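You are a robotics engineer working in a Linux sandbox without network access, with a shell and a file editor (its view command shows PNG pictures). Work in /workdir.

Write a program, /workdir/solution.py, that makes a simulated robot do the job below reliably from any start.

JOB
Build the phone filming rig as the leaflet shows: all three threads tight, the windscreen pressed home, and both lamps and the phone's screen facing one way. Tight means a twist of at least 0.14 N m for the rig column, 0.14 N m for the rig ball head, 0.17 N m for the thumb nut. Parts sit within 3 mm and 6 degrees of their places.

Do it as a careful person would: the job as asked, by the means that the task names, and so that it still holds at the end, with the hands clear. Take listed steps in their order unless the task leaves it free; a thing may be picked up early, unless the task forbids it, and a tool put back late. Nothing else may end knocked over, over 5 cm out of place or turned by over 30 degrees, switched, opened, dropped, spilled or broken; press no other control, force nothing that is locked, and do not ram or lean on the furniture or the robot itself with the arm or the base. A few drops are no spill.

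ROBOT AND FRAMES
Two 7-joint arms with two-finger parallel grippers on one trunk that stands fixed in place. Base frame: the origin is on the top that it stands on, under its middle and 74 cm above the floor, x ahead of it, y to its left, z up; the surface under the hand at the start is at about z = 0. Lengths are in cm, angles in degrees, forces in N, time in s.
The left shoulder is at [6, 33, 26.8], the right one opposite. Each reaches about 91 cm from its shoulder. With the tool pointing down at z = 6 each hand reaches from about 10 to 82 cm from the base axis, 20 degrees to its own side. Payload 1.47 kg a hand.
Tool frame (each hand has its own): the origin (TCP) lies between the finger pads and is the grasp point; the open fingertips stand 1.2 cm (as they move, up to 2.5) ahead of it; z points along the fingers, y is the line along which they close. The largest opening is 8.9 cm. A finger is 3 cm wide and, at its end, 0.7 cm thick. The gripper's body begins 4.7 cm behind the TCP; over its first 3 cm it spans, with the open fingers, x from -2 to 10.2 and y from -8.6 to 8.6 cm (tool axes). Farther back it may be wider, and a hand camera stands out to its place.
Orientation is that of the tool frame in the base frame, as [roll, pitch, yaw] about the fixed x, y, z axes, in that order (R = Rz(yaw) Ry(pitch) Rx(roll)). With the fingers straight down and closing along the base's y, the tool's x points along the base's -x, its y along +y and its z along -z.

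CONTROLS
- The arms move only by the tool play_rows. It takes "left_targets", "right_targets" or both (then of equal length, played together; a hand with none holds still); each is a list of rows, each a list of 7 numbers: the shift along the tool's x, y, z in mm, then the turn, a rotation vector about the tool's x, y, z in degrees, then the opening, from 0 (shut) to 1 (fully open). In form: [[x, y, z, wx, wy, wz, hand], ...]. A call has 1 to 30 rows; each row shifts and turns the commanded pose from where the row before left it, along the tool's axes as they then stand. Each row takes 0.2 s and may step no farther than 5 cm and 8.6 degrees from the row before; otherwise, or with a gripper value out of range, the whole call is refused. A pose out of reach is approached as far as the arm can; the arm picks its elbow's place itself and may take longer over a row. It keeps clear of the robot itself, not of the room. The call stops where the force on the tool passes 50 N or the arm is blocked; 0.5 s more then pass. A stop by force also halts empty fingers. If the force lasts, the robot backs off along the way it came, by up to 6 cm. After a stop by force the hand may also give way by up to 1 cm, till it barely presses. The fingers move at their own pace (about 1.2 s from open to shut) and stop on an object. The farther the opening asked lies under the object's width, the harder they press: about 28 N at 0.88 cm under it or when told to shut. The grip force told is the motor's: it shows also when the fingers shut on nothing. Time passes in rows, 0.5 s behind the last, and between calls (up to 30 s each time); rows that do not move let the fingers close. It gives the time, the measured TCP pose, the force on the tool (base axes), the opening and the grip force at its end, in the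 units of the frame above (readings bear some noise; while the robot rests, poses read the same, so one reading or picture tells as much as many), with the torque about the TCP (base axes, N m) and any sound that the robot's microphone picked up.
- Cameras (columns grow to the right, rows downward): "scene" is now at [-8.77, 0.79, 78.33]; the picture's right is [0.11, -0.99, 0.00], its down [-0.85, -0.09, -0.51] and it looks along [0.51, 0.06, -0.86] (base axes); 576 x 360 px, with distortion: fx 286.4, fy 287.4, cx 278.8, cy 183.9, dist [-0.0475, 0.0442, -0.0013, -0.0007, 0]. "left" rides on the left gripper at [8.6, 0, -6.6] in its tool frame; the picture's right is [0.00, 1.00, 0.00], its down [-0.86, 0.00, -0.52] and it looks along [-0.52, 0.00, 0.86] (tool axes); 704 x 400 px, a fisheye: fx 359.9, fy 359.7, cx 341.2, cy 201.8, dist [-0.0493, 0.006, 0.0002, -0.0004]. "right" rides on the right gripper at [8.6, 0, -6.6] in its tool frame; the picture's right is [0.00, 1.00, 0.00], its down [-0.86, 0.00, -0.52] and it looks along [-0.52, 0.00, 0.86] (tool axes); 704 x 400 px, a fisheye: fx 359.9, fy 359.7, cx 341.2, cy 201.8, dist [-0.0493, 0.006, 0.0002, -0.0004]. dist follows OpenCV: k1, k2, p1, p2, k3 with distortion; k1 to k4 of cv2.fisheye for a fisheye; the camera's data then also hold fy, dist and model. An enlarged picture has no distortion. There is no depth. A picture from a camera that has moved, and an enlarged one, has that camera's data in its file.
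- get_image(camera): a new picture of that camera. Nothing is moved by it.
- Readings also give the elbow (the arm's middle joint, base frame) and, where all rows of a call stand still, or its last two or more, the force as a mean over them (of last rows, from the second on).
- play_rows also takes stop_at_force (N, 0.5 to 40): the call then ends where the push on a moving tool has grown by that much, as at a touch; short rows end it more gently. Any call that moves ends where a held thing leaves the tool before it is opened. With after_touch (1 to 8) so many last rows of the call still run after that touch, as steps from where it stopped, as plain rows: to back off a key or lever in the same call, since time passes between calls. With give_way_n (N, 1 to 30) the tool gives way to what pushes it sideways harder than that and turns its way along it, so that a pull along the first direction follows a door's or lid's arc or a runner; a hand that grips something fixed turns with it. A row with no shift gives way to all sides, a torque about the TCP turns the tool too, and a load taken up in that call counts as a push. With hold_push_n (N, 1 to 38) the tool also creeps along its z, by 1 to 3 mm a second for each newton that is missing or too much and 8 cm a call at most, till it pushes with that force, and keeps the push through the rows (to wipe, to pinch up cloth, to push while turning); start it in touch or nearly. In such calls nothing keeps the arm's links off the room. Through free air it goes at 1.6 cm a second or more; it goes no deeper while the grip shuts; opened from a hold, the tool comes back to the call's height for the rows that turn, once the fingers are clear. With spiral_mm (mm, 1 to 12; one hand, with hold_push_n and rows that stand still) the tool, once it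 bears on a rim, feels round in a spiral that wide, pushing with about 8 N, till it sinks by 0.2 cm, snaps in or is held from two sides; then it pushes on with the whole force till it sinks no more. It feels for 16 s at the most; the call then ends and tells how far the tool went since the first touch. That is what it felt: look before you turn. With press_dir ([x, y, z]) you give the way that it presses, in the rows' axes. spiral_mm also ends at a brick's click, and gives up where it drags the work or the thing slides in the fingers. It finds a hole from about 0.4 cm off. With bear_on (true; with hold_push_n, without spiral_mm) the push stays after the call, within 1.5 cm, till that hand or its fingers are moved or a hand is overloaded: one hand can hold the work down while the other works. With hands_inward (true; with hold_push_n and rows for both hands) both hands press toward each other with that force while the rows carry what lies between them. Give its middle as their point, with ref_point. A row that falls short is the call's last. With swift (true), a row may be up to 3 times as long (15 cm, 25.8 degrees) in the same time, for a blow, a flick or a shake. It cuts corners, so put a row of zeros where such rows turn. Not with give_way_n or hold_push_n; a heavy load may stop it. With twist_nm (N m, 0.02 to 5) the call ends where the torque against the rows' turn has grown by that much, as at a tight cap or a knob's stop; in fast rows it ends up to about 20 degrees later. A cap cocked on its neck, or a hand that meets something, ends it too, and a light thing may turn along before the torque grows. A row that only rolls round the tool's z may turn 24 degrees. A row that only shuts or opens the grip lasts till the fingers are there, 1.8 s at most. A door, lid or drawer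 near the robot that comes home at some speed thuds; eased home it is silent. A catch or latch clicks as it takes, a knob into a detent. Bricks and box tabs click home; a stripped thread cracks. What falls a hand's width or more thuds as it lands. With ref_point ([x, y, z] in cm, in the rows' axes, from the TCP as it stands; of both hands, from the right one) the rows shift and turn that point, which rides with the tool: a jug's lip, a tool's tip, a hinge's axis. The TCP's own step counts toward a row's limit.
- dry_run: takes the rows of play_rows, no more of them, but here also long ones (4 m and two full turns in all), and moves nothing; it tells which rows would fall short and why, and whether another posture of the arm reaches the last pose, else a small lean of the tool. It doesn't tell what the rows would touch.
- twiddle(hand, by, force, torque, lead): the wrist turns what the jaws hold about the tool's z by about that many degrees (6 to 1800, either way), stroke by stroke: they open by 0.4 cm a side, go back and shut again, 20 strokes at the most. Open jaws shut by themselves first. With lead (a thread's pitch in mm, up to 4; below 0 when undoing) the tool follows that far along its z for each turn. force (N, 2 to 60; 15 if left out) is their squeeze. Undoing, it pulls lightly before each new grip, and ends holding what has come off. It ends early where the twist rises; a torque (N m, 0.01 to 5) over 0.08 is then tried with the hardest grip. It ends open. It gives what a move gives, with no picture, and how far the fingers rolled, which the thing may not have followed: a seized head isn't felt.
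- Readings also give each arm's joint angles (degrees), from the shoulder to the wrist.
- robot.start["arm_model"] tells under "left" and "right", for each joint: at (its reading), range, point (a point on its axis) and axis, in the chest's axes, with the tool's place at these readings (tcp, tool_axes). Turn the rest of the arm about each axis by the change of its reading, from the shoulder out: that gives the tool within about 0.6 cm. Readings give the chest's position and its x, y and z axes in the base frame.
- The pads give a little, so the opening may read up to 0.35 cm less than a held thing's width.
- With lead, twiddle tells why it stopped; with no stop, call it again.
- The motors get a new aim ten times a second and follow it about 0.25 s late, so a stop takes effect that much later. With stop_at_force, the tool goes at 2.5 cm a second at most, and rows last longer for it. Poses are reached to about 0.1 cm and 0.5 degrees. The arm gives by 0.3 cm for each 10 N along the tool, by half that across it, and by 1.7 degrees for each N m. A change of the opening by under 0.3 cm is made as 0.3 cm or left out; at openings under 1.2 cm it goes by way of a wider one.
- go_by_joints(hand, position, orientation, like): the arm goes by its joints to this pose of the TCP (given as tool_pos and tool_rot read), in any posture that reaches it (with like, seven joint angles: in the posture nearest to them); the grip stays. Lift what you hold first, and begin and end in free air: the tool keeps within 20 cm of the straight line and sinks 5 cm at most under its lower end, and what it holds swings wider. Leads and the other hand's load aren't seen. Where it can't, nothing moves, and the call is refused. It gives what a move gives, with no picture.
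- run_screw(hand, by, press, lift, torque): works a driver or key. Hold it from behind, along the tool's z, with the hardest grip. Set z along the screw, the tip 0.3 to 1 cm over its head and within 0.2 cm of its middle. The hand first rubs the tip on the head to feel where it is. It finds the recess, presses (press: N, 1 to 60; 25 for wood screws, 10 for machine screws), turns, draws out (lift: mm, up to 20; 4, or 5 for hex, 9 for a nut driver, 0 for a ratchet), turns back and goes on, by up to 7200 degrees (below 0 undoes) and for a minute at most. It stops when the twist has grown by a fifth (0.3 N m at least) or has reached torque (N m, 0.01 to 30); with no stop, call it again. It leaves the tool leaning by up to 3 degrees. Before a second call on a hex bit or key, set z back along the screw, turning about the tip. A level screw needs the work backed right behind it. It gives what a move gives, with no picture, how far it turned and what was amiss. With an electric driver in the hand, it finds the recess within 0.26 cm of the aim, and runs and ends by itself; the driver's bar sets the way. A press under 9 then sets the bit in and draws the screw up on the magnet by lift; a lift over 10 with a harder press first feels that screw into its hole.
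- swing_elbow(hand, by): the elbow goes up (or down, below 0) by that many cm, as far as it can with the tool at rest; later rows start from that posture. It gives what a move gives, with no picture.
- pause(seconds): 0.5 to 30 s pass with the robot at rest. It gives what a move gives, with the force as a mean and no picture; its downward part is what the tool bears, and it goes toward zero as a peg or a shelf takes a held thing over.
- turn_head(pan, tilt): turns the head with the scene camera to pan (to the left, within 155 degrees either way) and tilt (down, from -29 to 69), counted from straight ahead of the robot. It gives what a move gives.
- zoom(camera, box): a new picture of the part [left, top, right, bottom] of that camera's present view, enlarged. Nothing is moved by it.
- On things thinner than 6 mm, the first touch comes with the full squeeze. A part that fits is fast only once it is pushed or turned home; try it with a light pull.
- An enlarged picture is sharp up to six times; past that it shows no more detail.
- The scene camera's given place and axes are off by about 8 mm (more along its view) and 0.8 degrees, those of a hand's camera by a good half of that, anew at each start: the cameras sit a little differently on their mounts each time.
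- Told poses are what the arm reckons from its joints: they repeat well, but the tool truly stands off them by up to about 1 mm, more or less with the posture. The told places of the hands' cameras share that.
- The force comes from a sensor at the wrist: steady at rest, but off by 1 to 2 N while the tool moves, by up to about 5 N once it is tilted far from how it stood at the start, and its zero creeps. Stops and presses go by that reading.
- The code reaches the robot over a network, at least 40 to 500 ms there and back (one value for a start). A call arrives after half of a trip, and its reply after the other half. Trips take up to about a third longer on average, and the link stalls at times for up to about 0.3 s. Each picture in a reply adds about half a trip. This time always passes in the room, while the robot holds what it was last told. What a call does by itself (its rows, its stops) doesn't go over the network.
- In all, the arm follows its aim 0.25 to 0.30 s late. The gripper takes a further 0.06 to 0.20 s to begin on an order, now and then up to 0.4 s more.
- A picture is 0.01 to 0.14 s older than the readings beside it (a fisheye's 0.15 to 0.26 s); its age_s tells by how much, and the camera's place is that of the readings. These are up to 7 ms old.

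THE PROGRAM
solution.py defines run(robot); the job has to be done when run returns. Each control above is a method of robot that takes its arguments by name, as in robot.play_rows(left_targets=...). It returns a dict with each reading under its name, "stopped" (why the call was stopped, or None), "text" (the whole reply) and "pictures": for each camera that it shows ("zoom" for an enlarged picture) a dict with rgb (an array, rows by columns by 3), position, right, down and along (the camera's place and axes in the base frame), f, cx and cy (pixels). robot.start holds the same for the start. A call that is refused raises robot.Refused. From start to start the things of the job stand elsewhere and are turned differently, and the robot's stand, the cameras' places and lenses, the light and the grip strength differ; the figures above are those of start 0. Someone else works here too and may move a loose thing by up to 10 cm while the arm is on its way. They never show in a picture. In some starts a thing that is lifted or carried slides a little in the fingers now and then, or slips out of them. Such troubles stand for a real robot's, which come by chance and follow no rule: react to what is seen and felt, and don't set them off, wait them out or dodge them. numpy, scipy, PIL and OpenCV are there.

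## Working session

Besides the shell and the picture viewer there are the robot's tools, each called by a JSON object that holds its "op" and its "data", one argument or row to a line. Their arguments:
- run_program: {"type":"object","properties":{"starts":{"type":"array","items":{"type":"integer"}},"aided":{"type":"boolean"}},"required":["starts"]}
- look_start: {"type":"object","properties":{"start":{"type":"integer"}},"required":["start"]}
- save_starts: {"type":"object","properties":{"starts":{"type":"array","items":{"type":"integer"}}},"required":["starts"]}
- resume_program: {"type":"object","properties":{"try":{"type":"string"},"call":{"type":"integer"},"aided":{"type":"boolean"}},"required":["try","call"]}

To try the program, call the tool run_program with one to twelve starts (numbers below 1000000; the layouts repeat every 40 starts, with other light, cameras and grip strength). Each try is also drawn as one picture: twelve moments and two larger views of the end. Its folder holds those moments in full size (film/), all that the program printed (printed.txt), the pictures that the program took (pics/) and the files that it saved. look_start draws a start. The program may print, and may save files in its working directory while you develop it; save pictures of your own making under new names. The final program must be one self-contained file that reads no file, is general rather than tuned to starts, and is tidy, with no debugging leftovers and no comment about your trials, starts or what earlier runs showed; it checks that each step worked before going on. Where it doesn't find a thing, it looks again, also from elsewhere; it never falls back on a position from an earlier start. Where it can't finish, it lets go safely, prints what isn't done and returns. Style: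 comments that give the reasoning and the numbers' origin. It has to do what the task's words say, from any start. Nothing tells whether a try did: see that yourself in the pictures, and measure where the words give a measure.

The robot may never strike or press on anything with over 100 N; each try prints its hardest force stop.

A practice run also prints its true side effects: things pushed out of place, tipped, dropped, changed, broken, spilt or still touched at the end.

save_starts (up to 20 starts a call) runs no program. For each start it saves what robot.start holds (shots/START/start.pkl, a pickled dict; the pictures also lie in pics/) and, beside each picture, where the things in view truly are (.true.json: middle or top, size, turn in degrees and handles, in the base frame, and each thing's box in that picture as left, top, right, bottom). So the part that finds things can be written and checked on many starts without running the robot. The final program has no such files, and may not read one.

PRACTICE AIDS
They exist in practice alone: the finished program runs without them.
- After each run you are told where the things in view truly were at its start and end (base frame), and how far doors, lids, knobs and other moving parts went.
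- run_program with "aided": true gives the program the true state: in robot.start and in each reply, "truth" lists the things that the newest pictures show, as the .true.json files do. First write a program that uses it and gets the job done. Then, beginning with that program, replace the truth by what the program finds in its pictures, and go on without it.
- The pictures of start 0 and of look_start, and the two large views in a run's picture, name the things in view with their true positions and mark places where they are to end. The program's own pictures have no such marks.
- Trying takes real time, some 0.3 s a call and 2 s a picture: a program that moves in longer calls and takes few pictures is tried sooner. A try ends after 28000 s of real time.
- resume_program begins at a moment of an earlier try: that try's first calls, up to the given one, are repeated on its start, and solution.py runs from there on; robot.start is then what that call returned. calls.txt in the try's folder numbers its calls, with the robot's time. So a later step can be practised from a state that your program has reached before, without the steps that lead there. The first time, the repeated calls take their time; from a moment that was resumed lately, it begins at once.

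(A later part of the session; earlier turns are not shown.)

```bash
cd /workdir && ls && wc -l src/* && cat dev/build.sh && cat dev/drop.py && cat dev/e21.py && ls runs | tail -8
```

```text
dev
pics
runs
shots
solution.py
src
start0
    92 src/00_head.py
   100 src/10_shape.py
    61 src/15_parts.py
   244 src/20_fit.py
   470 src/30_arm.py
   240 src/35_find.py
    34 src/40_calib.py
   167 src/45_grips.py
   161 src/48_survey.py
   166 src/50_plan.py
   170 src/60_handle.py
   209 src/65_mount.py
   157 src/70_job.py
  2271 total
#!/bin/bash
# usage: build.sh [extra files appended]
cd /workdir; cat src/*.py "$@" > solution.py; cat src/*.py > dev/S.py

DROPS={}; RNG=np.random.default_rng(0)
_take=take
def take(job,move):
    _take(job,move); part,hand=move.part,move.hand
    if DROPS.get(part.name,0)>0:
        DROPS[part.name]-=1
        d=unit(unit((move.goal-part.T)[:3,3]*[1,1,0])*RNG.uniform(.2,1.2)+UP); v=RNG.uniform(1.2,2.6); n=5; k=RNG.integers(1,3)
        row=list(hand.T[:3,:3].T@d*v*10)+[0,0,0]
        hand.held=None; part.lost=True
        hand.command('play_rows',**{hand.side+'_targets':[row+[0 if i<k else hand.grip.open/FULL_WIDTH] for i in range(n)]}); hand.opening=hand.grip.open/FULL_WIDTH
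        note('DEVDROP',part.name,d,v,k); hand.rest(1)
        raise Trouble(f'the {part.name} was dropped on purpose',part.middle())
def finish(job):
    try: build(job)
    finally:
        for hand in job.hands: let_go_safely(hand)
        print('done',len(job.done))

def run(robot):
    global RNG
    RNG=np.random.default_rng(1); DROPS.update({'white filter':1,'phone':1,'orange filter':1})
    finish(resume(robot))
021_start126
022_start126
023_start126
024_start44
024_start55
024_start57
024_start62
025_start57
```

{"op": "resume_program", "data": {
  "try": "024_start44",
  "call": 701
}}

```text
start 44: the program ran to its end; ended at 1989 s after 449 calls; force stops 0; side effects: none; picture: runs/026_start44/film.png
truly, at the start (base frame, cm): cross bar middle [35.5, 38.3, 1.2], turned -76.0 degrees; video lamp middle [24.0, -0.6, 3.4], turned -126.0 degrees; white lamp filter middle [37.0, -29.0, 4.8], turned -90.0 degrees; video lamp middle [60.2, -29.7, 3.4], turned 62.0 degrees; orange lamp filter middle [41.0, -29.0, 4.8], turned -90.0 degrees; phone cradle middle [52.7, -11.4, 3.5], turned 6.0 degrees; teal phone middle [45.5, -29.0, 8.0], turned -90.0 degrees; rig microphone middle [43.3, -12.2, 3.8], turned -158.0 degrees; rig column middle [8.4, 19.3, 1.2], turned -60.0 degrees; rig ball head middle [21.1, 18.7, 1.9], turned -103.0 degrees; thumb nut middle [30.7, 16.1, 1.1], turned 116.0 degrees; foam windscreen middle [50.4, 0.8, 1.7], turned 89.0 degrees; weighted rig base middle [37.5, 5.5, 1.4], turned -90.0 degrees; leaflet middle [68.9, 0.0, 13.3], turned -92.0 degrees
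truly, at the end (base frame, cm): cross bar middle [37.5, 5.5, 15.3], turned -101.0 degrees; video lamp middle [40.1, 19.8, 18.7], turned -101.0 degrees; white lamp filter middle [39.1, 19.9, 20.5], turned -101.0 degrees; video lamp middle [34.6, -8.7, 18.7], turned -101.0 degrees; orange lamp filter middle [33.5, -8.5, 20.5], turned 79.0 degrees; phone cradle middle [38.7, 11.8, 18.8], turned -101.0 degrees; teal phone middle [38.7, 11.7, 24.9], turned 79.0 degrees; rig microphone middle [36.2, -0.8, 19.1], turned -101.0 degrees; rig column middle [37.5, 5.5, 5.4], turned 102.0 degrees; rig ball head middle [37.8, 5.3, 12.0], turned -37.0 degrees; thumb nut middle [37.5, 5.6, 16.4], turned 46.0 degrees; foam windscreen middle [36.2, -0.8, 22.2], turned -68.0 degrees
Fitting the white filter: the white filter was dropped on purpose.
Fitting the phone: the phone was dropped on purpose.
Fitting the phone: the phone can't be found.
Fitting the phone: the phone is the other way round.
Fitting the orange filter: the orange filter was dropped on purpose.
Fitting the orange filter: the orange filter isn't where it was.
done 12
```

```bash
cd /workdir && cat src/00_head.py src/10_shape.py src/15_parts.py
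```

```text
"""Builds the phone filming rig of the leaflet.

Every part has a small solid model.  The hand cameras are calibrated on the rig's base, the parts are
found by matching the models' outlines, and each part is measured again just before it is gripped,
in the fingers above its place, and once it has been let go.  Lengths are in cm, angles in degrees.
"""
import collections
import contextlib
import functools
import itertools
import math

import cv2
import numpy as np
from scipy.optimize import least_squares
from scipy.spatial import ConvexHull
from scipy.spatial.transform import Rotation

UP = np.array([0.0, 0.0, 1.0])


# ---------------------------------------------------------------- poses, as 4 x 4 matrices

def pose(p=(0, 0, 0), R=None):
    T = np.eye(4)
    T[:3, 3] = p
    if R is not None:
        T[:3, :3] = R
    return T


def shift(x=0.0, y=0.0, z=0.0):
    return pose((x, y, z))


def turn(axis, degrees):
    """A turn about 'x', 'y', 'z' or a vector."""
    a = np.eye(3)["xyz".index(axis)] if isinstance(axis, str) else unit(axis)
    return pose(R=Rotation.from_rotvec(a * degrees, degrees=True).as_matrix())


def inv(T):
    return pose(-T[:3, :3].T @ T[:3, 3], T[:3, :3].T)


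def apply(T, points):
    return np.asarray(points, float) @ T[:3, :3].T + T[:3, 3]


def unit(v):
    v = np.asarray(v, float)
    return v / np.maximum(np.linalg.norm(v, axis=-1, keepdims=True), 1e-12)


def twist_pose(v):
    """The pose for a shift and a rotation vector (radians)."""
    return pose(v[:3], Rotation.from_rotvec(v[3:]).as_matrix())


def pose_twist(T):
    return np.concatenate([T[:3, 3], Rotation.from_matrix(T[:3, :3]).as_rotvec()])


def apart(A, B):
    """Distance and angle between two poses."""
    v = pose_twist(inv(A) @ B)
    return np.linalg.norm(v[:3]), math.degrees(np.linalg.norm(v[3:]))


def lean(T):
    """Angle between a pose's z axis and the vertical."""
    return math.degrees(math.acos(np.clip(T[2, 2], -1, 1)))


def heading(v):
    return math.degrees(math.atan2(v[1], v[0]))


def wrap(degrees, period=360.0):
    return (degrees + period / 2) % period - period / 2


def upright(T):
    """The pose turned the shortest way, about its origin, till its z axis is vertical."""
    axis = np.cross(T[:3, 2], UP)
    if np.linalg.norm(axis) < 1e-9:
        axis = T[:3, 0]
    return pose(T[:3, 3], turn(axis, lean(T))[:3, :3] @ T[:3, :3])


# Fingers down and closing along y, with the hand's camera on the +x side.
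DOWN = turn("x", 180)


# ---------------------------------------------------------------- solid models

def box(x, y, z, bevel=0.0):
    """Corners of a box.  Each extent is (low, high) or a half width; edges may be bevelled."""
    lo, hi = np.array([e if np.ndim(e) else (-e, e) for e in (x, y, z)], float).T
    signs = np.array(list(itertools.product((-1, 1), repeat=3)))
    inner = (lo + hi) / 2 + signs * ((hi - lo) / 2 - bevel)
    if not bevel:
        return inner
    ways = unit([w for w in itertools.product((0, 1), repeat=3) if 0 < sum(w) < 3])
    return np.concatenate([inner + signs * w * bevel for w in ways])


def lathe(*profile, sides=32):
    """Corners of a body of revolution about z, from (z, radius) pairs."""
    a = np.arange(sides) * 2 * np.pi / sides
    grow = 2 / (1 + np.cos(np.pi / sides))  # the polygon then has the circle's mean radius
    return np.concatenate([np.c_[r * grow * np.cos(a), r * grow * np.sin(a), np.full(sides, z)]
                           for z, r in profile])


class Shape:
    """A union of convex pieces, each given as (colour, corners) and right to within `accuracy`.

    An `unseen` piece is only an obstacle.
    """

    def __init__(self, *pieces, unseen=None, accuracy=0.03):
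        self.accuracy = accuracy
        self.colours = [colour for colour, _ in pieces]
        self.corners = [np.asarray(c, float) for _, c in pieces]
        self.all_corners = np.concatenate(self.corners)
        self.planes, self.balls, self.triangles, volumes = [], [], [], []
        ends, faces, owner = [], [], []
        for k, c in enumerate(self.corners):
            hull = ConvexHull(c)
            self.planes.append(np.unique(hull.equations.round(5), axis=0))
            middle = (c.min(0) + c.max(0)) / 2
            self.balls.append((middle, np.linalg.norm(c - middle, axis=1).max()))
            self.triangles.append(c[hull.simplices])
            volumes.append(hull.volume)
            for v in range(3):
                other = hull.neighbors[:, v]
                bent = (hull.equations[:, :3] * hull.equations[other, :3]).sum(1) < 0.99999
                keep = bent & (np.arange(len(other)) < other)
                ends.append(c[np.delete(hull.simplices, v, 1)[keep]])
                faces.append(np.stack([hull.equations[keep], hull.equations[other[keep]]], 1))
                owner.append(np.full(keep.sum(), k))
        self.ends, self.faces, self.owner = map(np.concatenate, (ends, faces, owner))
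        if unseen is not None:
            self.triangles.append(unseen[ConvexHull(unseen).simplices])
        self.sharp = (self.faces[:, 0, :3] * self.faces[:, 1, :3]).sum(1) < 0.5
        self.middle = (self.all_corners.min(0) + self.all_corners.max(0)) / 2
        self.centroid = np.average([middle for middle, _ in self.balls], 0, volumes)
        self.radius = np.linalg.norm(self.all_corners - self.middle, axis=1).max()
        self._cloud = None

    def cloud(self):
        """Points on the surface, close enough together that no finger fits between them."""
        if self._cloud is None:
            gap = 0.5 if self.radius < 20 else 1.5
            points = []
            for a, b, c in np.concatenate(self.triangles):
                n = int(max(np.linalg.norm(b - a), np.linalg.norm(c - a)) / gap) + 1
                i, j = np.nonzero(np.add.outer(np.arange(n + 1), np.arange(n + 1)) <= n)
                points.append(a + np.outer(i / n, b - a) + np.outer(j / n, c - a))
            points = np.concatenate([self.all_corners] + points)
            self._cloud = points[np.unique((points / gap).round(), axis=0, return_index=True)[1]]
        return self._cloud

    def contour(self, eye, gap, creases):
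        """Points, directions and pieces of the edges that an eye would see on each piece alone."""
        front = self.faces[..., :3] @ eye + self.faces[..., 3] > 0
        rim = front[:, 0] != front[:, 1]
        use = rim | (front.all(1) & self.sharp & creases)
        a, b = self.ends[use, 0], self.ends[use, 1]
        seen = np.linalg.norm(np.cross(b - a, unit(a - eye)), axis=1)
        total = np.concatenate([[0], np.cumsum(seen)])
        at = np.arange(gap / 2, total[-1], gap)
        k = np.searchsorted(total, at) - 1
        points = a[k] + (b - a)[k] * ((at - total[k]) / seen[k])[:, None]
        return points, unit(b - a)[k], self.owner[use][k], rim[use][k]

    def cast(self, eye, rays):
        """How far each ray runs to the shape (inf for a miss), and which piece it meets."""
        depth, piece = np.full(len(rays), np.inf), np.full(len(rays), -1)
        for k, (planes, (middle, radius)) in enumerate(zip(self.planes, self.balls)):
            to = middle - eye
            near = np.nonzero(to @ to - np.maximum(rays @ to, 0) ** 2 < radius ** 2)[0]
            if not len(near):
                continue
            slope = rays[near] @ planes[:, :3].T
            t = -(planes[:, :3] @ eye + planes[:, 3]) / np.where(abs(slope) < 1e-12, 1e-12, slope)
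            enter = np.where(slope < 0, t, -np.inf).max(1)
            leave = np.where(slope < 0, np.inf, t).min(1)
            hit = (enter < leave) & (enter > 0) & (enter < depth[near] - 1e-4)
            depth[near[hit]], piece[near[hit]] = enter[hit], k
        return depth, piece


# ---------------------------------------------------------------- the parts
#
# All sizes were measured on close pictures of the parts.  A part's z axis points up on the finished
# rig and starts at its underside; the lamps, the cradle and the phone face -y.

def both_sides(corners):
    return ("black", corners), ("black", corners * [-1, 1, 1])


def stud(low, high, radius):
    return "steel", lathe((low, radius), (high - 0.1, radius), (high, radius - 0.1), sides=16)


FOOT = ("black", box(1.3, 1.3, (0, 1.7), 0.05))  # its square socket takes a peg
PEGS = (-14.5, -6.4, 6.4, 14.5)
BALL_HEAD = (("black", lathe((0, 1.66), (0.08, 1.75), (3.1, 1.75), (3.63, 1.33))),
             ("steel", lathe((3.5, 1.18), (3.9, 1.18), (4.3, 1.04), (4.62, 0.77), (4.83, 0.42), sides=24)),
             ("steel", lathe((4.83, 0.42), (5.35, 0.42), sides=16)),
             ("black", lathe((5.35, 1.9), (5.45, 1.98), (6.05, 1.98), (6.15, 1.9))), stud(6.15, 7.9, 0.28))
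SHAPES = {
    "base": Shape(("black", lathe((0, 6.9), (0.1, 7.0), (1.27, 7.0), (1.6, 6.65), sides=96)),
                  ("black", lathe((1.6, 1.5), (2.0, 1.5))), stud(2.0, 2.7, 0.39)),
    "column": Shape(("black", lathe((0, 1.2), (0.05, 1.24), (0.9, 1.24))),
                    ("steel", lathe((0.9, 1.2), (6.0, 1.2))), stud(6.0, 6.7, 0.39)),
    # The ball head's side knob may point anywhere, so it is kept clear of but not matched.
    "ball head": Shape(*BALL_HEAD, unseen=lathe((1.4, 2.95), (2.8, 2.95))),
    "bar": Shape(("steel", box(16.2, 1.4, (0, 1.2), 0.05)),
                 *[("brass", np.concatenate([box(0.5, 0.5, (1.2, 2.22)), box(0.35, 0.35, (1.2, 2.4))]) + [x, 0, 0])
                   for x in PEGS]),
    # The nut's eight lobes stand about 0.6 mm in and out of this mean radius.
    "nut": Shape(("brass", lathe((0, 0.68), (0.06, 0.75), (0.75, 0.75))),
                 ("blue", lathe((0.75, 0.7), (0.88, 1.17), (1.97, 1.17), (2.1, 0.85))), accuracy=0.06),
    "lamp": Shape(FOOT, ("black", box(2.9, (-1.0, 1.2), (1.7, 6.7), 0.12)),
                  *both_sides(box((2.6, 2.9), (-1.6, -1.0), (2.0, 6.7), 0.04)),
                  *both_sides(box((2.2, 2.6), (-1.6, -1.4), (2.0, 6.6))),
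                  ("black", box(2.9, (-1.6, -1.0), (1.7, 2.0), 0.04)),
                  ("panel", box(2.4, (-1.02, -0.98), (2.3, 6.25)))),
    "cradle": Shape(FOOT, ("black", box(4.05, (-0.68, 0.9), (1.7, 2.2), 0.08)),
                    ("black", box(4.05, (0.48, 0.9), (2.2, 7.0), 0.1)),
                    *both_sides(box((3.66, 4.05), (-0.68, 0.48), (2.2, 6.2), 0.04)),
                    *both_sides(box((3.15, 3.66), (-0.68, -0.48), (2.2, 6.05)))),
    "microphone": Shape(FOOT, ("black", lathe((1.7, 0.95), (5.2, 0.95))),
                        ("steel", lathe((5.2, 0.95), (7.3, 0.95), (7.6, 0.72)))),
    "windscreen": Shape(("red", lathe((0, 1.7), (3.15, 1.7), (3.83, 1.58), (4.39, 1.18), (4.7, 0.47)))),
    "phone": Shape(("teal", np.concatenate([
        apply(shift(x, 0, z) @ turn("x", 90), lathe((-0.43, 0.7), (-0.31, 0.8), (0.31, 0.8), (0.43, 0.7), sides=16))
        for x in (-2.8, 2.8) for z in (0.8, 14.0)])),
        ("screen", box(3.2, (-0.44, -0.42), (0.4, 14.4))), ("screen", box((0.85, 3.05), (0.42, 0.44), (11.8, 14.2)))),
    **{colour + " filter": Shape((colour, np.concatenate([box(2.55, 0.15, (0.12, 4.7)), box(2.43, 0.07, (0, 4.7))])),
                                 (colour, box(1.1, 0.15, (4.7, 6.4)))) for colour in ("white", "orange")},
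}

# Where the wooden rack holds its things.
RACK = {"white filter": shift(0, -4.5, 1.6), "orange filter": shift(0, -0.5, 1.6), "phone": shift(0, 4.0, 0.6)}
EMPTY_RACK = Shape(("wood", box(4.8, 6.0, (0, 2.6))))
# The leaflet is a card that leans on a prop, and a partition stands behind it.
LEAFLET = Shape(("paper", np.array([[x, y, z] for x in (-21, 21) for y, z in ((-9.65, 0), (9.65, 0), (3.7, 26.5))])),
                accuracy=0.3)
PARTITION = Shape(("paper", box(80, (0, 0.2), (0, 36))))
```

```bash
cd /workdir && cat src/30_arm.py
```

```text
# ---------------------------------------------------------------- the arms

FULL_WIDTH = 8.9
ROW_UNITS = np.repeat([10, 180 / np.pi], 3)  # rows are in mm and degrees
PARKED = np.radians([-50, -40, 0, 110, 0, 70, 0])
CAMERA = pose((8.65, 0, -6.62), turn("y", -31.15)[:3, :3] @ turn("z", 90)[:3, :3])  # in the tool's frame
# The post that carries the head, as balls (x, y, z, radius): foot, bracket and pole.
POST = np.array([[0, 0, 3, 6], [0, 0, 10, 7]] + [[-1, 0, z, 3.5] for z in range(18, 84, 6)], float)
ARM_TO_ARM = 5.5  # the robot refuses to bring one arm nearer than this to the other


class Trouble(Exception):
    """A step did not work out.  It may be tried again, after a look round the point `where`."""

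    def __init__(self, what, where=None):
        super().__init__(what)
        self.where = where


class NoWay(Trouble):
    """The arm can't get to a pose."""


def fingertip(width):
    """How far the fingertips stand ahead of the TCP: they swing on links 5.47 cm long."""
    return math.sqrt(5.47 ** 2 - (3.5 - (FULL_WIDTH - width) / 2) ** 2) - 3.0


def gripper_boxes(width):
    """The gripper as boxes (low and high corner) in the tool's frame.  The first four are the fingers."""
    tip, y = fingertip(width), width / 2
    finger = [[(-1.6, y, tip - 4), (1.6, y + 0.7, tip)], [(-1.6, y, tip - 4.2), (1.6, y + 1.35, tip - 0.9)],
              [(-1.4, y, tip - 6), (1.4, y + 2.2, tip - 3.8)], [(-0.7, y, -8.6), (0.7, 0.4 * width + 5.2, -3.2)]]
    sides = [b for lo, hi in finger for b in ([lo, hi], [(lo[0], -hi[1], lo[2]), (hi[0], -lo[1], hi[2])])]
    body = [[(-2.7, -5.1, -9), (2.9, 5.1, -4.6)], [(-3.8, -5.3, -18), (3.8, 5.3, -9)],
            [(-5.7, -2, -12), (-3, 2, -8.2)], [(7.2, -1.4, -10), (11, 1.4, -6.4)], [(3, -0.6, -13), (8, 0.6, -8.5)]]
    return np.array(sides + body, float)


def gripper_body(T, width):
    """The fingers, a little enlarged, for what they hide in a picture."""
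    grown = gripper_boxes(width)[:9] + [[-0.08] * 3, [0.08] * 3]
    return Body(Shape(*[("gripper", box(*b.T)) for b in grown]), T)


def box_distance(points, boxes):
    """Signed distances, points by boxes."""
    d = np.maximum(boxes[:, 0] - points[:, None], points[:, None] - boxes[:, 1])
    return np.linalg.norm(np.maximum(d, 0), axis=2) + np.minimum(d.max(2), 0)


def box_floor(T, boxes):
    """The height of each box's lowest corner."""
    return T[2, 3] + np.minimum(boxes[:, 0] * T[2, :3], boxes[:, 1] * T[2, :3]).sum(1)


class Arm:
    """One arm's kinematics, from the model that the robot tells.  Joint angles are in radians here."""

    def __init__(self, start, side):
        model, chest = start["arm_model"][side], pose(start["chest position"], np.array(start["chest axes"]).T)
        self.zero, (self.low, self.high) = np.radians(model["at"]), np.radians(model["range"]).T
        self.points, self.axes = apply(chest, model["point"]), unit(model["axis"]) @ chest[:3, :3].T
        self.tool = chest @ pose(model["tcp"], Rotation.from_matrix(np.array(model["tool_axes"]).T).as_matrix())
        self.cross = np.array([np.cross(np.eye(3), a) for a in self.axes])
        self.shoulder = self.points[0]
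        # The room round the arm's foot that the robot keeps the hands out of, as balls (x, y, z, radius).
        self.foot = np.array([[1.5, 0, 0, 7], [1.5, 0, 5.2, 7], [1.5, 0, 10.5, 5.7], [0, 0, 16, 6]]) + [*self.shoulder[:2], 0, 0]
        self.roll_sense = np.sign(self.axes[6] @ self.tool[:3, 2])  # the last joint's, about the tool's z

    def forward(self, q):
        """For rows of joint angles: the tool's poses, and a point on and the direction of each axis."""
        R, t = np.tile(np.eye(3), (len(q), 1, 1)), np.zeros((len(q), 3))
        points, axes = np.empty((2, len(q), 7, 3))
        for j, K in enumerate(self.cross):
            points[:, j], axes[:, j] = R @ self.points[j] + t, R @ self.axes[j]
            d = (q[:, j] - self.zero[j])[:, None, None]
            R = R @ (np.eye(3) + np.sin(d) * K + (1 - np.cos(d)) * (K @ K))
            t = points[:, j] - R @ self.points[j]
        T = np.tile(np.eye(4), (len(q), 1, 1))
        T[:, :3, :3], T[:, :3, 3] = R, t
        return T @ self.tool, points, axes

    def descend(self, goals, q, steps=30):
        """Damped least squares from these postures, with the elbow drawn upward; also which arrived."""
        low, high = self.low + 0.08, self.high - 0.08
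        low[3] = 0.5  # not quite stretched
        for i in range(steps):
            T, points, axes = self.forward(q)
            error = np.hstack([(goals[:, :3, 3] - T[:, :3, 3]) / 30,
                               Rotation.from_matrix(goals[:, :3, :3] @ T[:, :3, :3].transpose(0, 2, 1)).as_rotvec()])
            J = np.concatenate([np.cross(axes, T[:, None, :3, 3] - points) / 30, axes], 2).transpose(0, 2, 1)
            pull = -q * [0, 0, 0.3, 0, 0.03, 0, 0] * (i < steps - 6)
            solved = np.linalg.solve(J @ J.transpose(0, 2, 1) + 1e-3 * np.eye(6), error[..., None] - J @ pull[..., None])
            d = (J.transpose(0, 2, 1) @ solved)[..., 0] + pull
            q = np.clip(q + d * np.minimum(1, 0.5 / abs(d).max(1, keepdims=True).clip(1e-9)), low, high)
        return q, np.linalg.norm(error, axis=1) < 2e-3

    def strain(self, q):
        """Grows as a posture nears a joint's limit, a stretched arm, a hanging elbow or a wrist that is bent back."""
        room = np.minimum(q - self.low, self.high - q)
        return ((np.maximum(0.6 - room, 0) ** 2).sum(-1) * 6 + 3 * np.maximum(0.9 - q[..., 3], 0) ** 2
                + abs(q[..., 2]) + 0.15 * abs(q[..., 4]) + np.maximum(0.25 - q[..., 5], 0) + 0.05 * abs(q[..., 6]))

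    def solve(self, goals, near=None):
        """The best posture for each pose, and its strain (inf where the pose is out of reach)."""
        goals = np.array(goals)
        wrists = [(0, 70)] if (goals[:, 2, 2] < -0.9).all() else [(0, 70), (80, 60), (-80, 60), (0, -10)]
        seeds = np.radians([[0, -10, 0, 100, a, b, c] for a, b in wrists for c in (-120, 0, 120)])
        q = np.tile(seeds, (len(goals), 1, 1))
        to_wrist = goals[:, :3, 3] - 22 * goals[:, :3, 2] - self.shoulder
        q[..., 0] = (np.arctan2(to_wrist[:, 1], to_wrist[:, 0]) * self.axes[0, 2])[:, None]
        q, arrived = self.descend(np.repeat(goals, len(seeds), 0), q.reshape(-1, 7))
        cost = np.where(arrived, self.strain(q), np.inf)
        if near is not None:
            cost = cost + 0.1 * abs(q - near).max(1)
        best = cost.reshape(len(goals), -1).argmin(1) + len(seeds) * np.arange(len(goals))
        return q[best], cost[best]

    def balls(self, q):
        """The arm as balls (x, y, z, radius): 1 for the shoulder, 4 upper arm, 5 forearm, 3 wrist."""
        T, points, axes = (a[0] for a in self.forward(q[None]))
        shoulder, elbow, wrist = points[1], points[3], points[5]
        flange = T[:3, 3] - 19 * T[:3, 2]
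        bend = wrist + axes[4] * ((elbow - wrist) @ axes[4])  # the forearm is cranked at the elbow
        return np.array([[*shoulder, 8]] + [[*(shoulder + (elbow - shoulder) * s), 7.5] for s in (0.25, 0.5, 0.75, 1)]
                        + [[*(bend + (wrist - bend) * s), r] for s, r in ((0, 7), (0.25, 6), (0.5, 5.5), (0.75, 6), (1, 6.5))]
                        + [[*flange, 4.5], [*(flange - 6 * T[:3, 2]), 5], [*((flange + wrist) / 2), 5]])


def ball_gap(a, b):
    return (np.linalg.norm(a[:, None, :3] - b[:, :3], axis=2) - a[:, None, 3] - b[:, 3]).min()


def ball_box_gap(balls, T, boxes):
    return (box_distance(apply(inv(T), balls[:, :3]), boxes).min(1) - balls[:, 3]).min()


class Room:
    """What an arm has to keep clear of: points on the things, balls for the rest of the robot, and a floor."""

    def __init__(self, arm, bodies, balls, floor):
        self.clouds = [(b.middle(), b.shape.radius, b.cloud()) for b in bodies]
        self.arm, self.balls, self.floor = arm, balls, floor

    def near(self, centre, radius):
        found = [c for m, r, c in self.clouds if np.linalg.norm(m - centre) < r + radius]
        points = np.concatenate(found) if found else np.empty((0, 3))
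        return points[((points - centre) ** 2).sum(1) < radius ** 2]

    def box_gap(self, T, boxes, limit=5.0):
        """Least distance from boxes in the frame T to the things and the robot, up to a limit."""
        lo, hi = boxes[:, 0].min(0), boxes[:, 1].max(0)
        back = inv(T)
        points = apply(back, self.near(apply(T, (lo + hi) / 2), np.linalg.norm(hi - lo) / 2 + limit))
        points = points[((points > lo - limit) & (points < hi + limit)).all(1)]
        gap = ball_box_gap(np.concatenate([self.balls, self.arm.foot]), T, boxes)
        return min(limit, gap, box_distance(points, boxes).min() if len(points) else limit)

    def hand_gap(self, T, width):
        """The gripper's clearance.  Only the fingers may come close to the table."""
        boxes = gripper_boxes(width)
        return min(self.box_gap(T, boxes), box_floor(T, boxes[4:]).min())

    def load_gap(self, body):
        return self.box_gap(body.T, np.array([[c.min(0), c.max(0)] for c in body.shape.corners]))

    def arm_gap(self, q, T, width):
        """The arm's clearance from the things, the table, the rest of the robot and itself."""
        balls = self.arm.balls(q)
        gap = min(ball_gap(balls[1:], self.balls), ball_gap(balls[8:], np.concatenate([self.arm.foot, balls[:2]])) + 1,
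                  ball_box_gap(balls[:5], T, gripper_boxes(width)), (balls[:, 2] - balls[:, 3]).min())
        for *centre, radius in balls[1:]:
            points = self.near(np.array(centre), radius + 5)
            if len(points):
                gap = min(gap, np.linalg.norm(points - centre, axis=1).min() - radius)
        return gap


class Router:
    """Finds a hand's way from one posture to another, as legs that are straight in joint space."""

    SWEEP = np.array([70, 70, 50, 60, 35, 35, 18])  # how many cm the hand moves at most for a radian of each joint

    def __init__(self, hand):
        self.hand, self.arm, self.room = hand, hand.arm, hand.room()
        self.refused = []  # the legs that the robot would not go
        self.end_gaps, self.checked = {}, {}

    def leg_is_free(self, a, b, margin):
        """Whether a leg keeps a margin, or as much of it as the route's ends allow."""
        if any(np.allclose(leg, (a, b), atol=0.02) for leg in self.refused):
            return False
        key = frozenset((a.tobytes(), b.tobytes())), margin
        if key not in self.checked:
            n = int(abs(b - a) @ self.SWEEP / min(margin + 1, 4)) + 2
            first, last = (self.end_gaps.get(q.tobytes(), np.inf) - 0.3 for q in (a, b))
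            self.checked[key] = all(self.hand.gap_at(self.room, a + (b - a) * i / n)
                                    >= min(margin, first + 0.3 * i, last + 0.3 * (n - i))
                                    for i in np.random.default_rng(0).permutation(n + 1))
        return self.checked[key]

    def is_free(self, route, margin=0.7):
        return all(self.leg_is_free(a, b, margin) for a, b in itertools.pairwise(route))

    def ways_out(self, q):
        """Ways from a posture into the open: upward or back along the tool, and on to a tucked one."""
        T = self.arm.forward(q[None])[0][0]
        aside = [shift(z=z - T[2, 3]) @ T for z in (24, 31, 38, 46) if z > T[2, 3] + 3] + [T @ shift(z=-8)]
        found, arrived = self.arm.descend(np.array(aside), np.tile(q, (len(aside), 1)))
        tucked = np.array([q[0], -0.7, 0, 1.7, 0, 0.85, q[6]])  # tool down, close in and about 50 cm up
        return [[q], [q, tucked]] + [[q, via] + more for via in found[arrived] for more in ([], [tucked])]

    def find(self, start, goal):
        self.end_gaps = {q.tobytes(): self.hand.gap_at(self.room, q) for q in (start, goal)}
        ways = self.ways_out(start), self.ways_out(goal)
        routes = sorted((out + back[::-1] for out, back in itertools.product(*ways)),
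                        key=lambda r: sum(0.8 + abs(b - a).max() for a, b in itertools.pairwise(r)))
        for margin, route in itertools.product((3.0, 1.5, 0.7), routes):
            if self.is_free(route, margin):
                return route
        route = self.grow([[way for way in side if self.is_free(way)] for side in ways])
        for i in range(len(route) - 2, 0, -1):  # cuts the corners that it can
            if self.is_free([route[i - 1], route[i + 1]], 1.5):
                del route[i]
        return route

    def grow(self, ways):
        """For tight places: adds random steps to the ways from both ends till two of them can be joined."""
        rng = np.random.default_rng(len(self.refused))
        for i in range(1500):
            mine, theirs = ways[i % 2], ways[1 - i % 2]
            way = mine[rng.integers(len(mine))]
            T = self.arm.forward(way[-1][None])[0][0]
            aim = shift(*rng.normal([3, 0, 3], 6)) @ T @ twist_pose(rng.normal(0, [0, 0, 0, 0.2, 0.2, 0.6]))
            (q,), _ = self.arm.descend(aim[None], way[-1][None], 6)
            if self.hand.gap_at(self.room, q) > 0.7 and self.is_free([way[-1], q]):
                mine.append(way + [q])
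                nearest = min(theirs, key=lambda w: abs(w[-1] - q) @ self.SWEEP)
                route = (mine[-1] + nearest[::-1])[::-1 if i % 2 else 1]
                if self.is_free(route):
                    return route
        raise NoWay("there is no free way for the arm")


class Hand:
    """One arm with its gripper and camera."""

    def __init__(self, job, side):
        self.job, self.side, self.arm = job, side, Arm(job.robot.start, side)
        self.opening = 1.0
        self.held = None  # the part in the fingers
        self.hold = None  # its pose in the tool's frame
        self.grip = self.origin = None  # how and where it was taken
        self.depth_error = None  # what the camera gets wrong about its distance
        self.table_colour = None
        self.mount = np.eye(4)  # how the camera truly sits against its told pose
        self.lens = job.robot.start["pictures"][side]
        # The tool's pose is followed row by row and renewed with each picture, since a picture's
        # told pose is steadier than the readings.  `bias` is what the readings differ from it by.
        self.bias = np.zeros(3)
        self.T = self.told()

    def reading(self, name):
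        return self.job.readings[f"{self.side}_{name}"]

    def told(self):
        return pose(self.bias + self.reading("tool_pos"),
                    Rotation.from_euler("xyz", self.reading("tool_rot"), degrees=True).as_matrix())

    @property
    def q(self):
        return np.radians(self.reading("joint angles"))

    @property
    def width(self):
        return self.reading("width")

    @property
    def force(self):
        return np.array(self.reading("ft_force"))

    def room(self, without=(), planning=False):
        """All that this hand has to avoid.  A plan counts on the other arm being parked by then."""
        other = self.job.other(self)
        q = PARKED if planning else other.q
        T = other.arm.forward(q[None])[0][0]
        hand = [[*apply(T, p), r] for p, r in (((0, 0, -2), 7), ((0, 0, -9), 11))]
        bodies = [b for b in self.job.bodies() if b is not self.held and b not in without]
        balls = np.concatenate([other.arm.balls(q), hand]) + [0, 0, 0, ARM_TO_ARM]
        return Room(self.arm, bodies, np.concatenate([POST, other.arm.foot, balls]), self.job.floor)

    def command(self, name, expected=None, **arguments):
        """Calls a control that moves the tool, and keeps track of the tool and its load."""
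        reply = self.job.call(name, **arguments)
        self.T = self.told()
        if expected is not None and not reply["stopped"]:
            distance, angle = apart(self.T, expected)
            if distance < 0.25 and angle < 0.6:
                self.T = expected
        part = self.held
        if part:
            part.T = self.T @ self.hold
            if reply["stopped"]:
                self.rest(1.5 if "left the tool" in reply["stopped"] else 0.5)  # empty fingers need 1.2 s to shut
            if not part.lost and not self.grip.holds(self.width):
                part.lost = True
                if self.width < 0.15:  # else it still hangs in them, in some other way
                    self.held = None
                raise Trouble(f"the {part.name} slipped", part.middle())
        return reply

    # -- straight moves

    def play(self, rows, **options):
        """Plays rows, thirty to a call, and gives the last reply."""
        for i in range(0, len(rows), 30):
            chunk, expected = np.array(rows[i:i + 30], float), self.T
            for row in chunk:
                expected = expected @ twist_pose(row / ROW_UNITS)
            options[self.side + "_targets"] = [row + [self.opening] for row in chunk.tolist()]
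            reply = self.command("play_rows", None if "hold_push_n" in options else expected, **options)
            if reply["stopped"]:
                break
        return reply

    def rows_to(self, goal, step):
        """Rows of at most `step` cm along a straight line, with a gentle beginning and end."""
        distance, angle = apart(self.T, goal)
        n = max(1, math.ceil(max(distance / step, angle / 7.0)))
        shares = np.ones(n) if n < 3 or step < 1 else np.concatenate([[0.35, 0.7], np.ones(n - 2), [0.65, 0.3]])
        whole = pose_twist(inv(self.T) @ goal)
        poses = [twist_pose(whole * s) for s in np.concatenate([[0], np.cumsum(shares) / shares.sum()])]
        return [pose_twist(inv(a) @ b) * ROW_UNITS for a, b in zip(poses, poses[1:])]

    def slide(self, goal, step=2.0, **options):
        """Moves straight to a pose; whether it went all the way."""
        return not self.play(self.rows_to(goal, step), **options)["stopped"]

    def go(self, goal, step=2.0):
        if not self.slide(goal, step):
            raise Trouble("the arm was stopped on its way")

    def approach(self, goal, step, force):
        """Feels its way straight to a pose, if the robot says that it can; whether nothing was in the way."""
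        row = [*pose_twist(inv(self.T) @ goal) * ROW_UNITS, self.opening]
        if "fall short" in self.job.call("dry_run", **{self.side + "_targets": [row]})["text"]:
            raise NoWay("the arm can't go straight on")
        return self.slide(goal, step, stop_at_force=force)

    def set_width(self, width):
        self.opening = float(np.clip(width / FULL_WIDTH, 0, 1))
        self.play(np.zeros((1, 6)))

    def rest(self, seconds=0.5):
        """Waits, and gives the mean force."""
        self.job.call("pause", seconds=seconds)
        return self.force

    # -- long moves

    def gap_at(self, room, q, T=None):
        T = self.arm.forward(q[None])[0][0] if T is None else T
        width = max(self.width, self.opening * FULL_WIDTH)
        gaps = [room.hand_gap(T, width), room.arm_gap(q, T, width), T[2, 3] - 3 - room.floor]
        if self.held:
            load = Body(self.held.shape, T @ self.hold)
            gaps += [room.load_gap(load), apply(load.T, load.shape.all_corners)[:, 2].min()]
        return min(gaps)

    def travel(self, goal, like=None):
        """Goes to a pose by the joints, around whatever is in the way, if possible in a posture like the one given."""
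        (q,), (arrived,) = ([None], [False]) if like is None else self.arm.descend(goal[None], like[None], 12)
        if not arrived:
            (q,), (strain,) = self.arm.solve([goal], self.q)
            if not np.isfinite(strain):
                raise NoWay("a pose is out of reach")
        router = Router(self)
        if self.gap_at(router.room, q) < 0.3:
            raise NoWay("a pose is too close to something")
        for _ in range(4):
            route = router.find(self.q, q)
            for a, b in itertools.pairwise(route):
                if not self._leg(a, b, goal if b is route[-1] else None):
                    router.refused += [(a, b), (self.q, b)]
                    break
            else:
                return
        raise NoWay("the robot refuses every way")

    def go_to_first(self, poses):
        """Travels to the first of these poses that can be reached with room to spare; whether there was one."""
        room = self.room()
        for T, q, strain in zip(poses, *self.arm.solve(poses, self.q)):
            if strain < 4 and self.gap_at(room, q) > 1.5:
                try:
                    self.travel(T, q)
                    return True
                except NoWay:
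                    pass
        return False

    def _leg(self, a, b, goal=None):
        """One straight way in joint space, in pieces short enough that the robot takes no other; whether it went.

        Where the wrist is nearly straight, the robot refuses long pieces of a way that it goes in short ones.
        """
        length = abs((b - a) / [1.2, 1.2, 1.2, 1.4, 1.4, 1.4, 7]).max()
        if length < 1:
            T = self.arm.forward(b[None])[0][0] if goal is None else goal
            try:
                reply = self.command("go_by_joints", hand=self.side, position=(T[:3, 3] - self.bias).tolist(),
                                     orientation=Rotation.from_matrix(T[:3, :3]).as_euler("xyz", degrees=True).tolist(),
                                     like=np.degrees(b).tolist())
            except self.job.robot.Refused:
                if length < 0.1:
                    return False
            else:
                if reply["stopped"]:
                    raise Trouble("the arm was stopped on its way")
                return True
        return self._leg(a, (a + b) / 2) and self._leg((a + b) / 2, b, goal)

    def park(self):
        """Draws the arm in, high and turned to its own side, out of the other's way."""
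        if abs(self.q - PARKED)[:6].max() > 0.2:
            q = np.append(PARKED[:6], np.clip(self.q[6], -1.5, 1.5))
            self.travel(self.arm.forward(q[None])[0][0], q)

    # -- pictures

    def look(self, points, margin=1.0):
        """An enlarged picture that takes in these points and `margin` cm around them."""
        c = apply(inv(self.T @ CAMERA @ self.mount), np.atleast_2d(points))
        angle = np.arctan2(np.hypot(c[:, 0], c[:, 1]), c[:, 2])
        bent = angle * (1 + self.lens["dist"][0] * angle ** 2)  # the fisheye's leading term
        uv = unit(c[:, :2]) * bent[:, None] * self.lens["f"] + [self.lens["cx"], self.lens["cy"]]
        pad = margin * self.lens["f"] / np.linalg.norm(c, axis=1).min()
        return self.zoom((uv.min(0) + uv.max(0)) / 2, (uv.max(0) - uv.min(0)).max() / 2 + pad)

    def zoom(self, centre, half):
        """The enlarged picture is always a square, also where the box has to be cut to fit the view."""
        size = np.array(self.lens["rgb"].shape[1::-1], float)
        half = float(np.clip(half, size[0] / 12, 0.38 * size[0]))
        centre = np.clip(centre, [half, 20], size - [half, 20])
        reach = np.array([half, min(half, centre[1], size[1] - centre[1])])
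        self.rest()  # the picture is up to a quarter of a second old
        picture = self.job.call("zoom", camera=self.side, box=np.concatenate([centre - reach, centre + reach]).tolist())
        view = View(picture["pictures"]["zoom"], self.mount)
        self.T = view.told @ inv(CAMERA)
        self.bias += 0.3 * (self.T - self.told())[:3, 3]
        if self.held:
            self.held.T = self.T @ self.hold
        view.gripper = gripper_body(self.T, self.width)
        return view

    def look_down(self, eyes):
        """A wide picture straight down from the first of these places that the camera can reach, or None.

        Comes with the robot's balls, which hide some of the table in it.
        """
        self.job.other(self).park()
        poses = [pose(eye) @ turn("z", heading(eye - self.arm.shoulder) + swing - 90) @ DOWN @ inv(CAMERA)
                 for eye in np.array(eyes, float) for swing in (0, 60, -60)]
        if not self.go_to_first(poses):
            return None
        view = self.zoom([self.lens["cx"], self.lens["cy"]], 250)
        return view, np.concatenate([POST] + [b for hand in self.job.hands for b in (hand.arm.foot, hand.arm.balls(hand.q)[:10])])
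```

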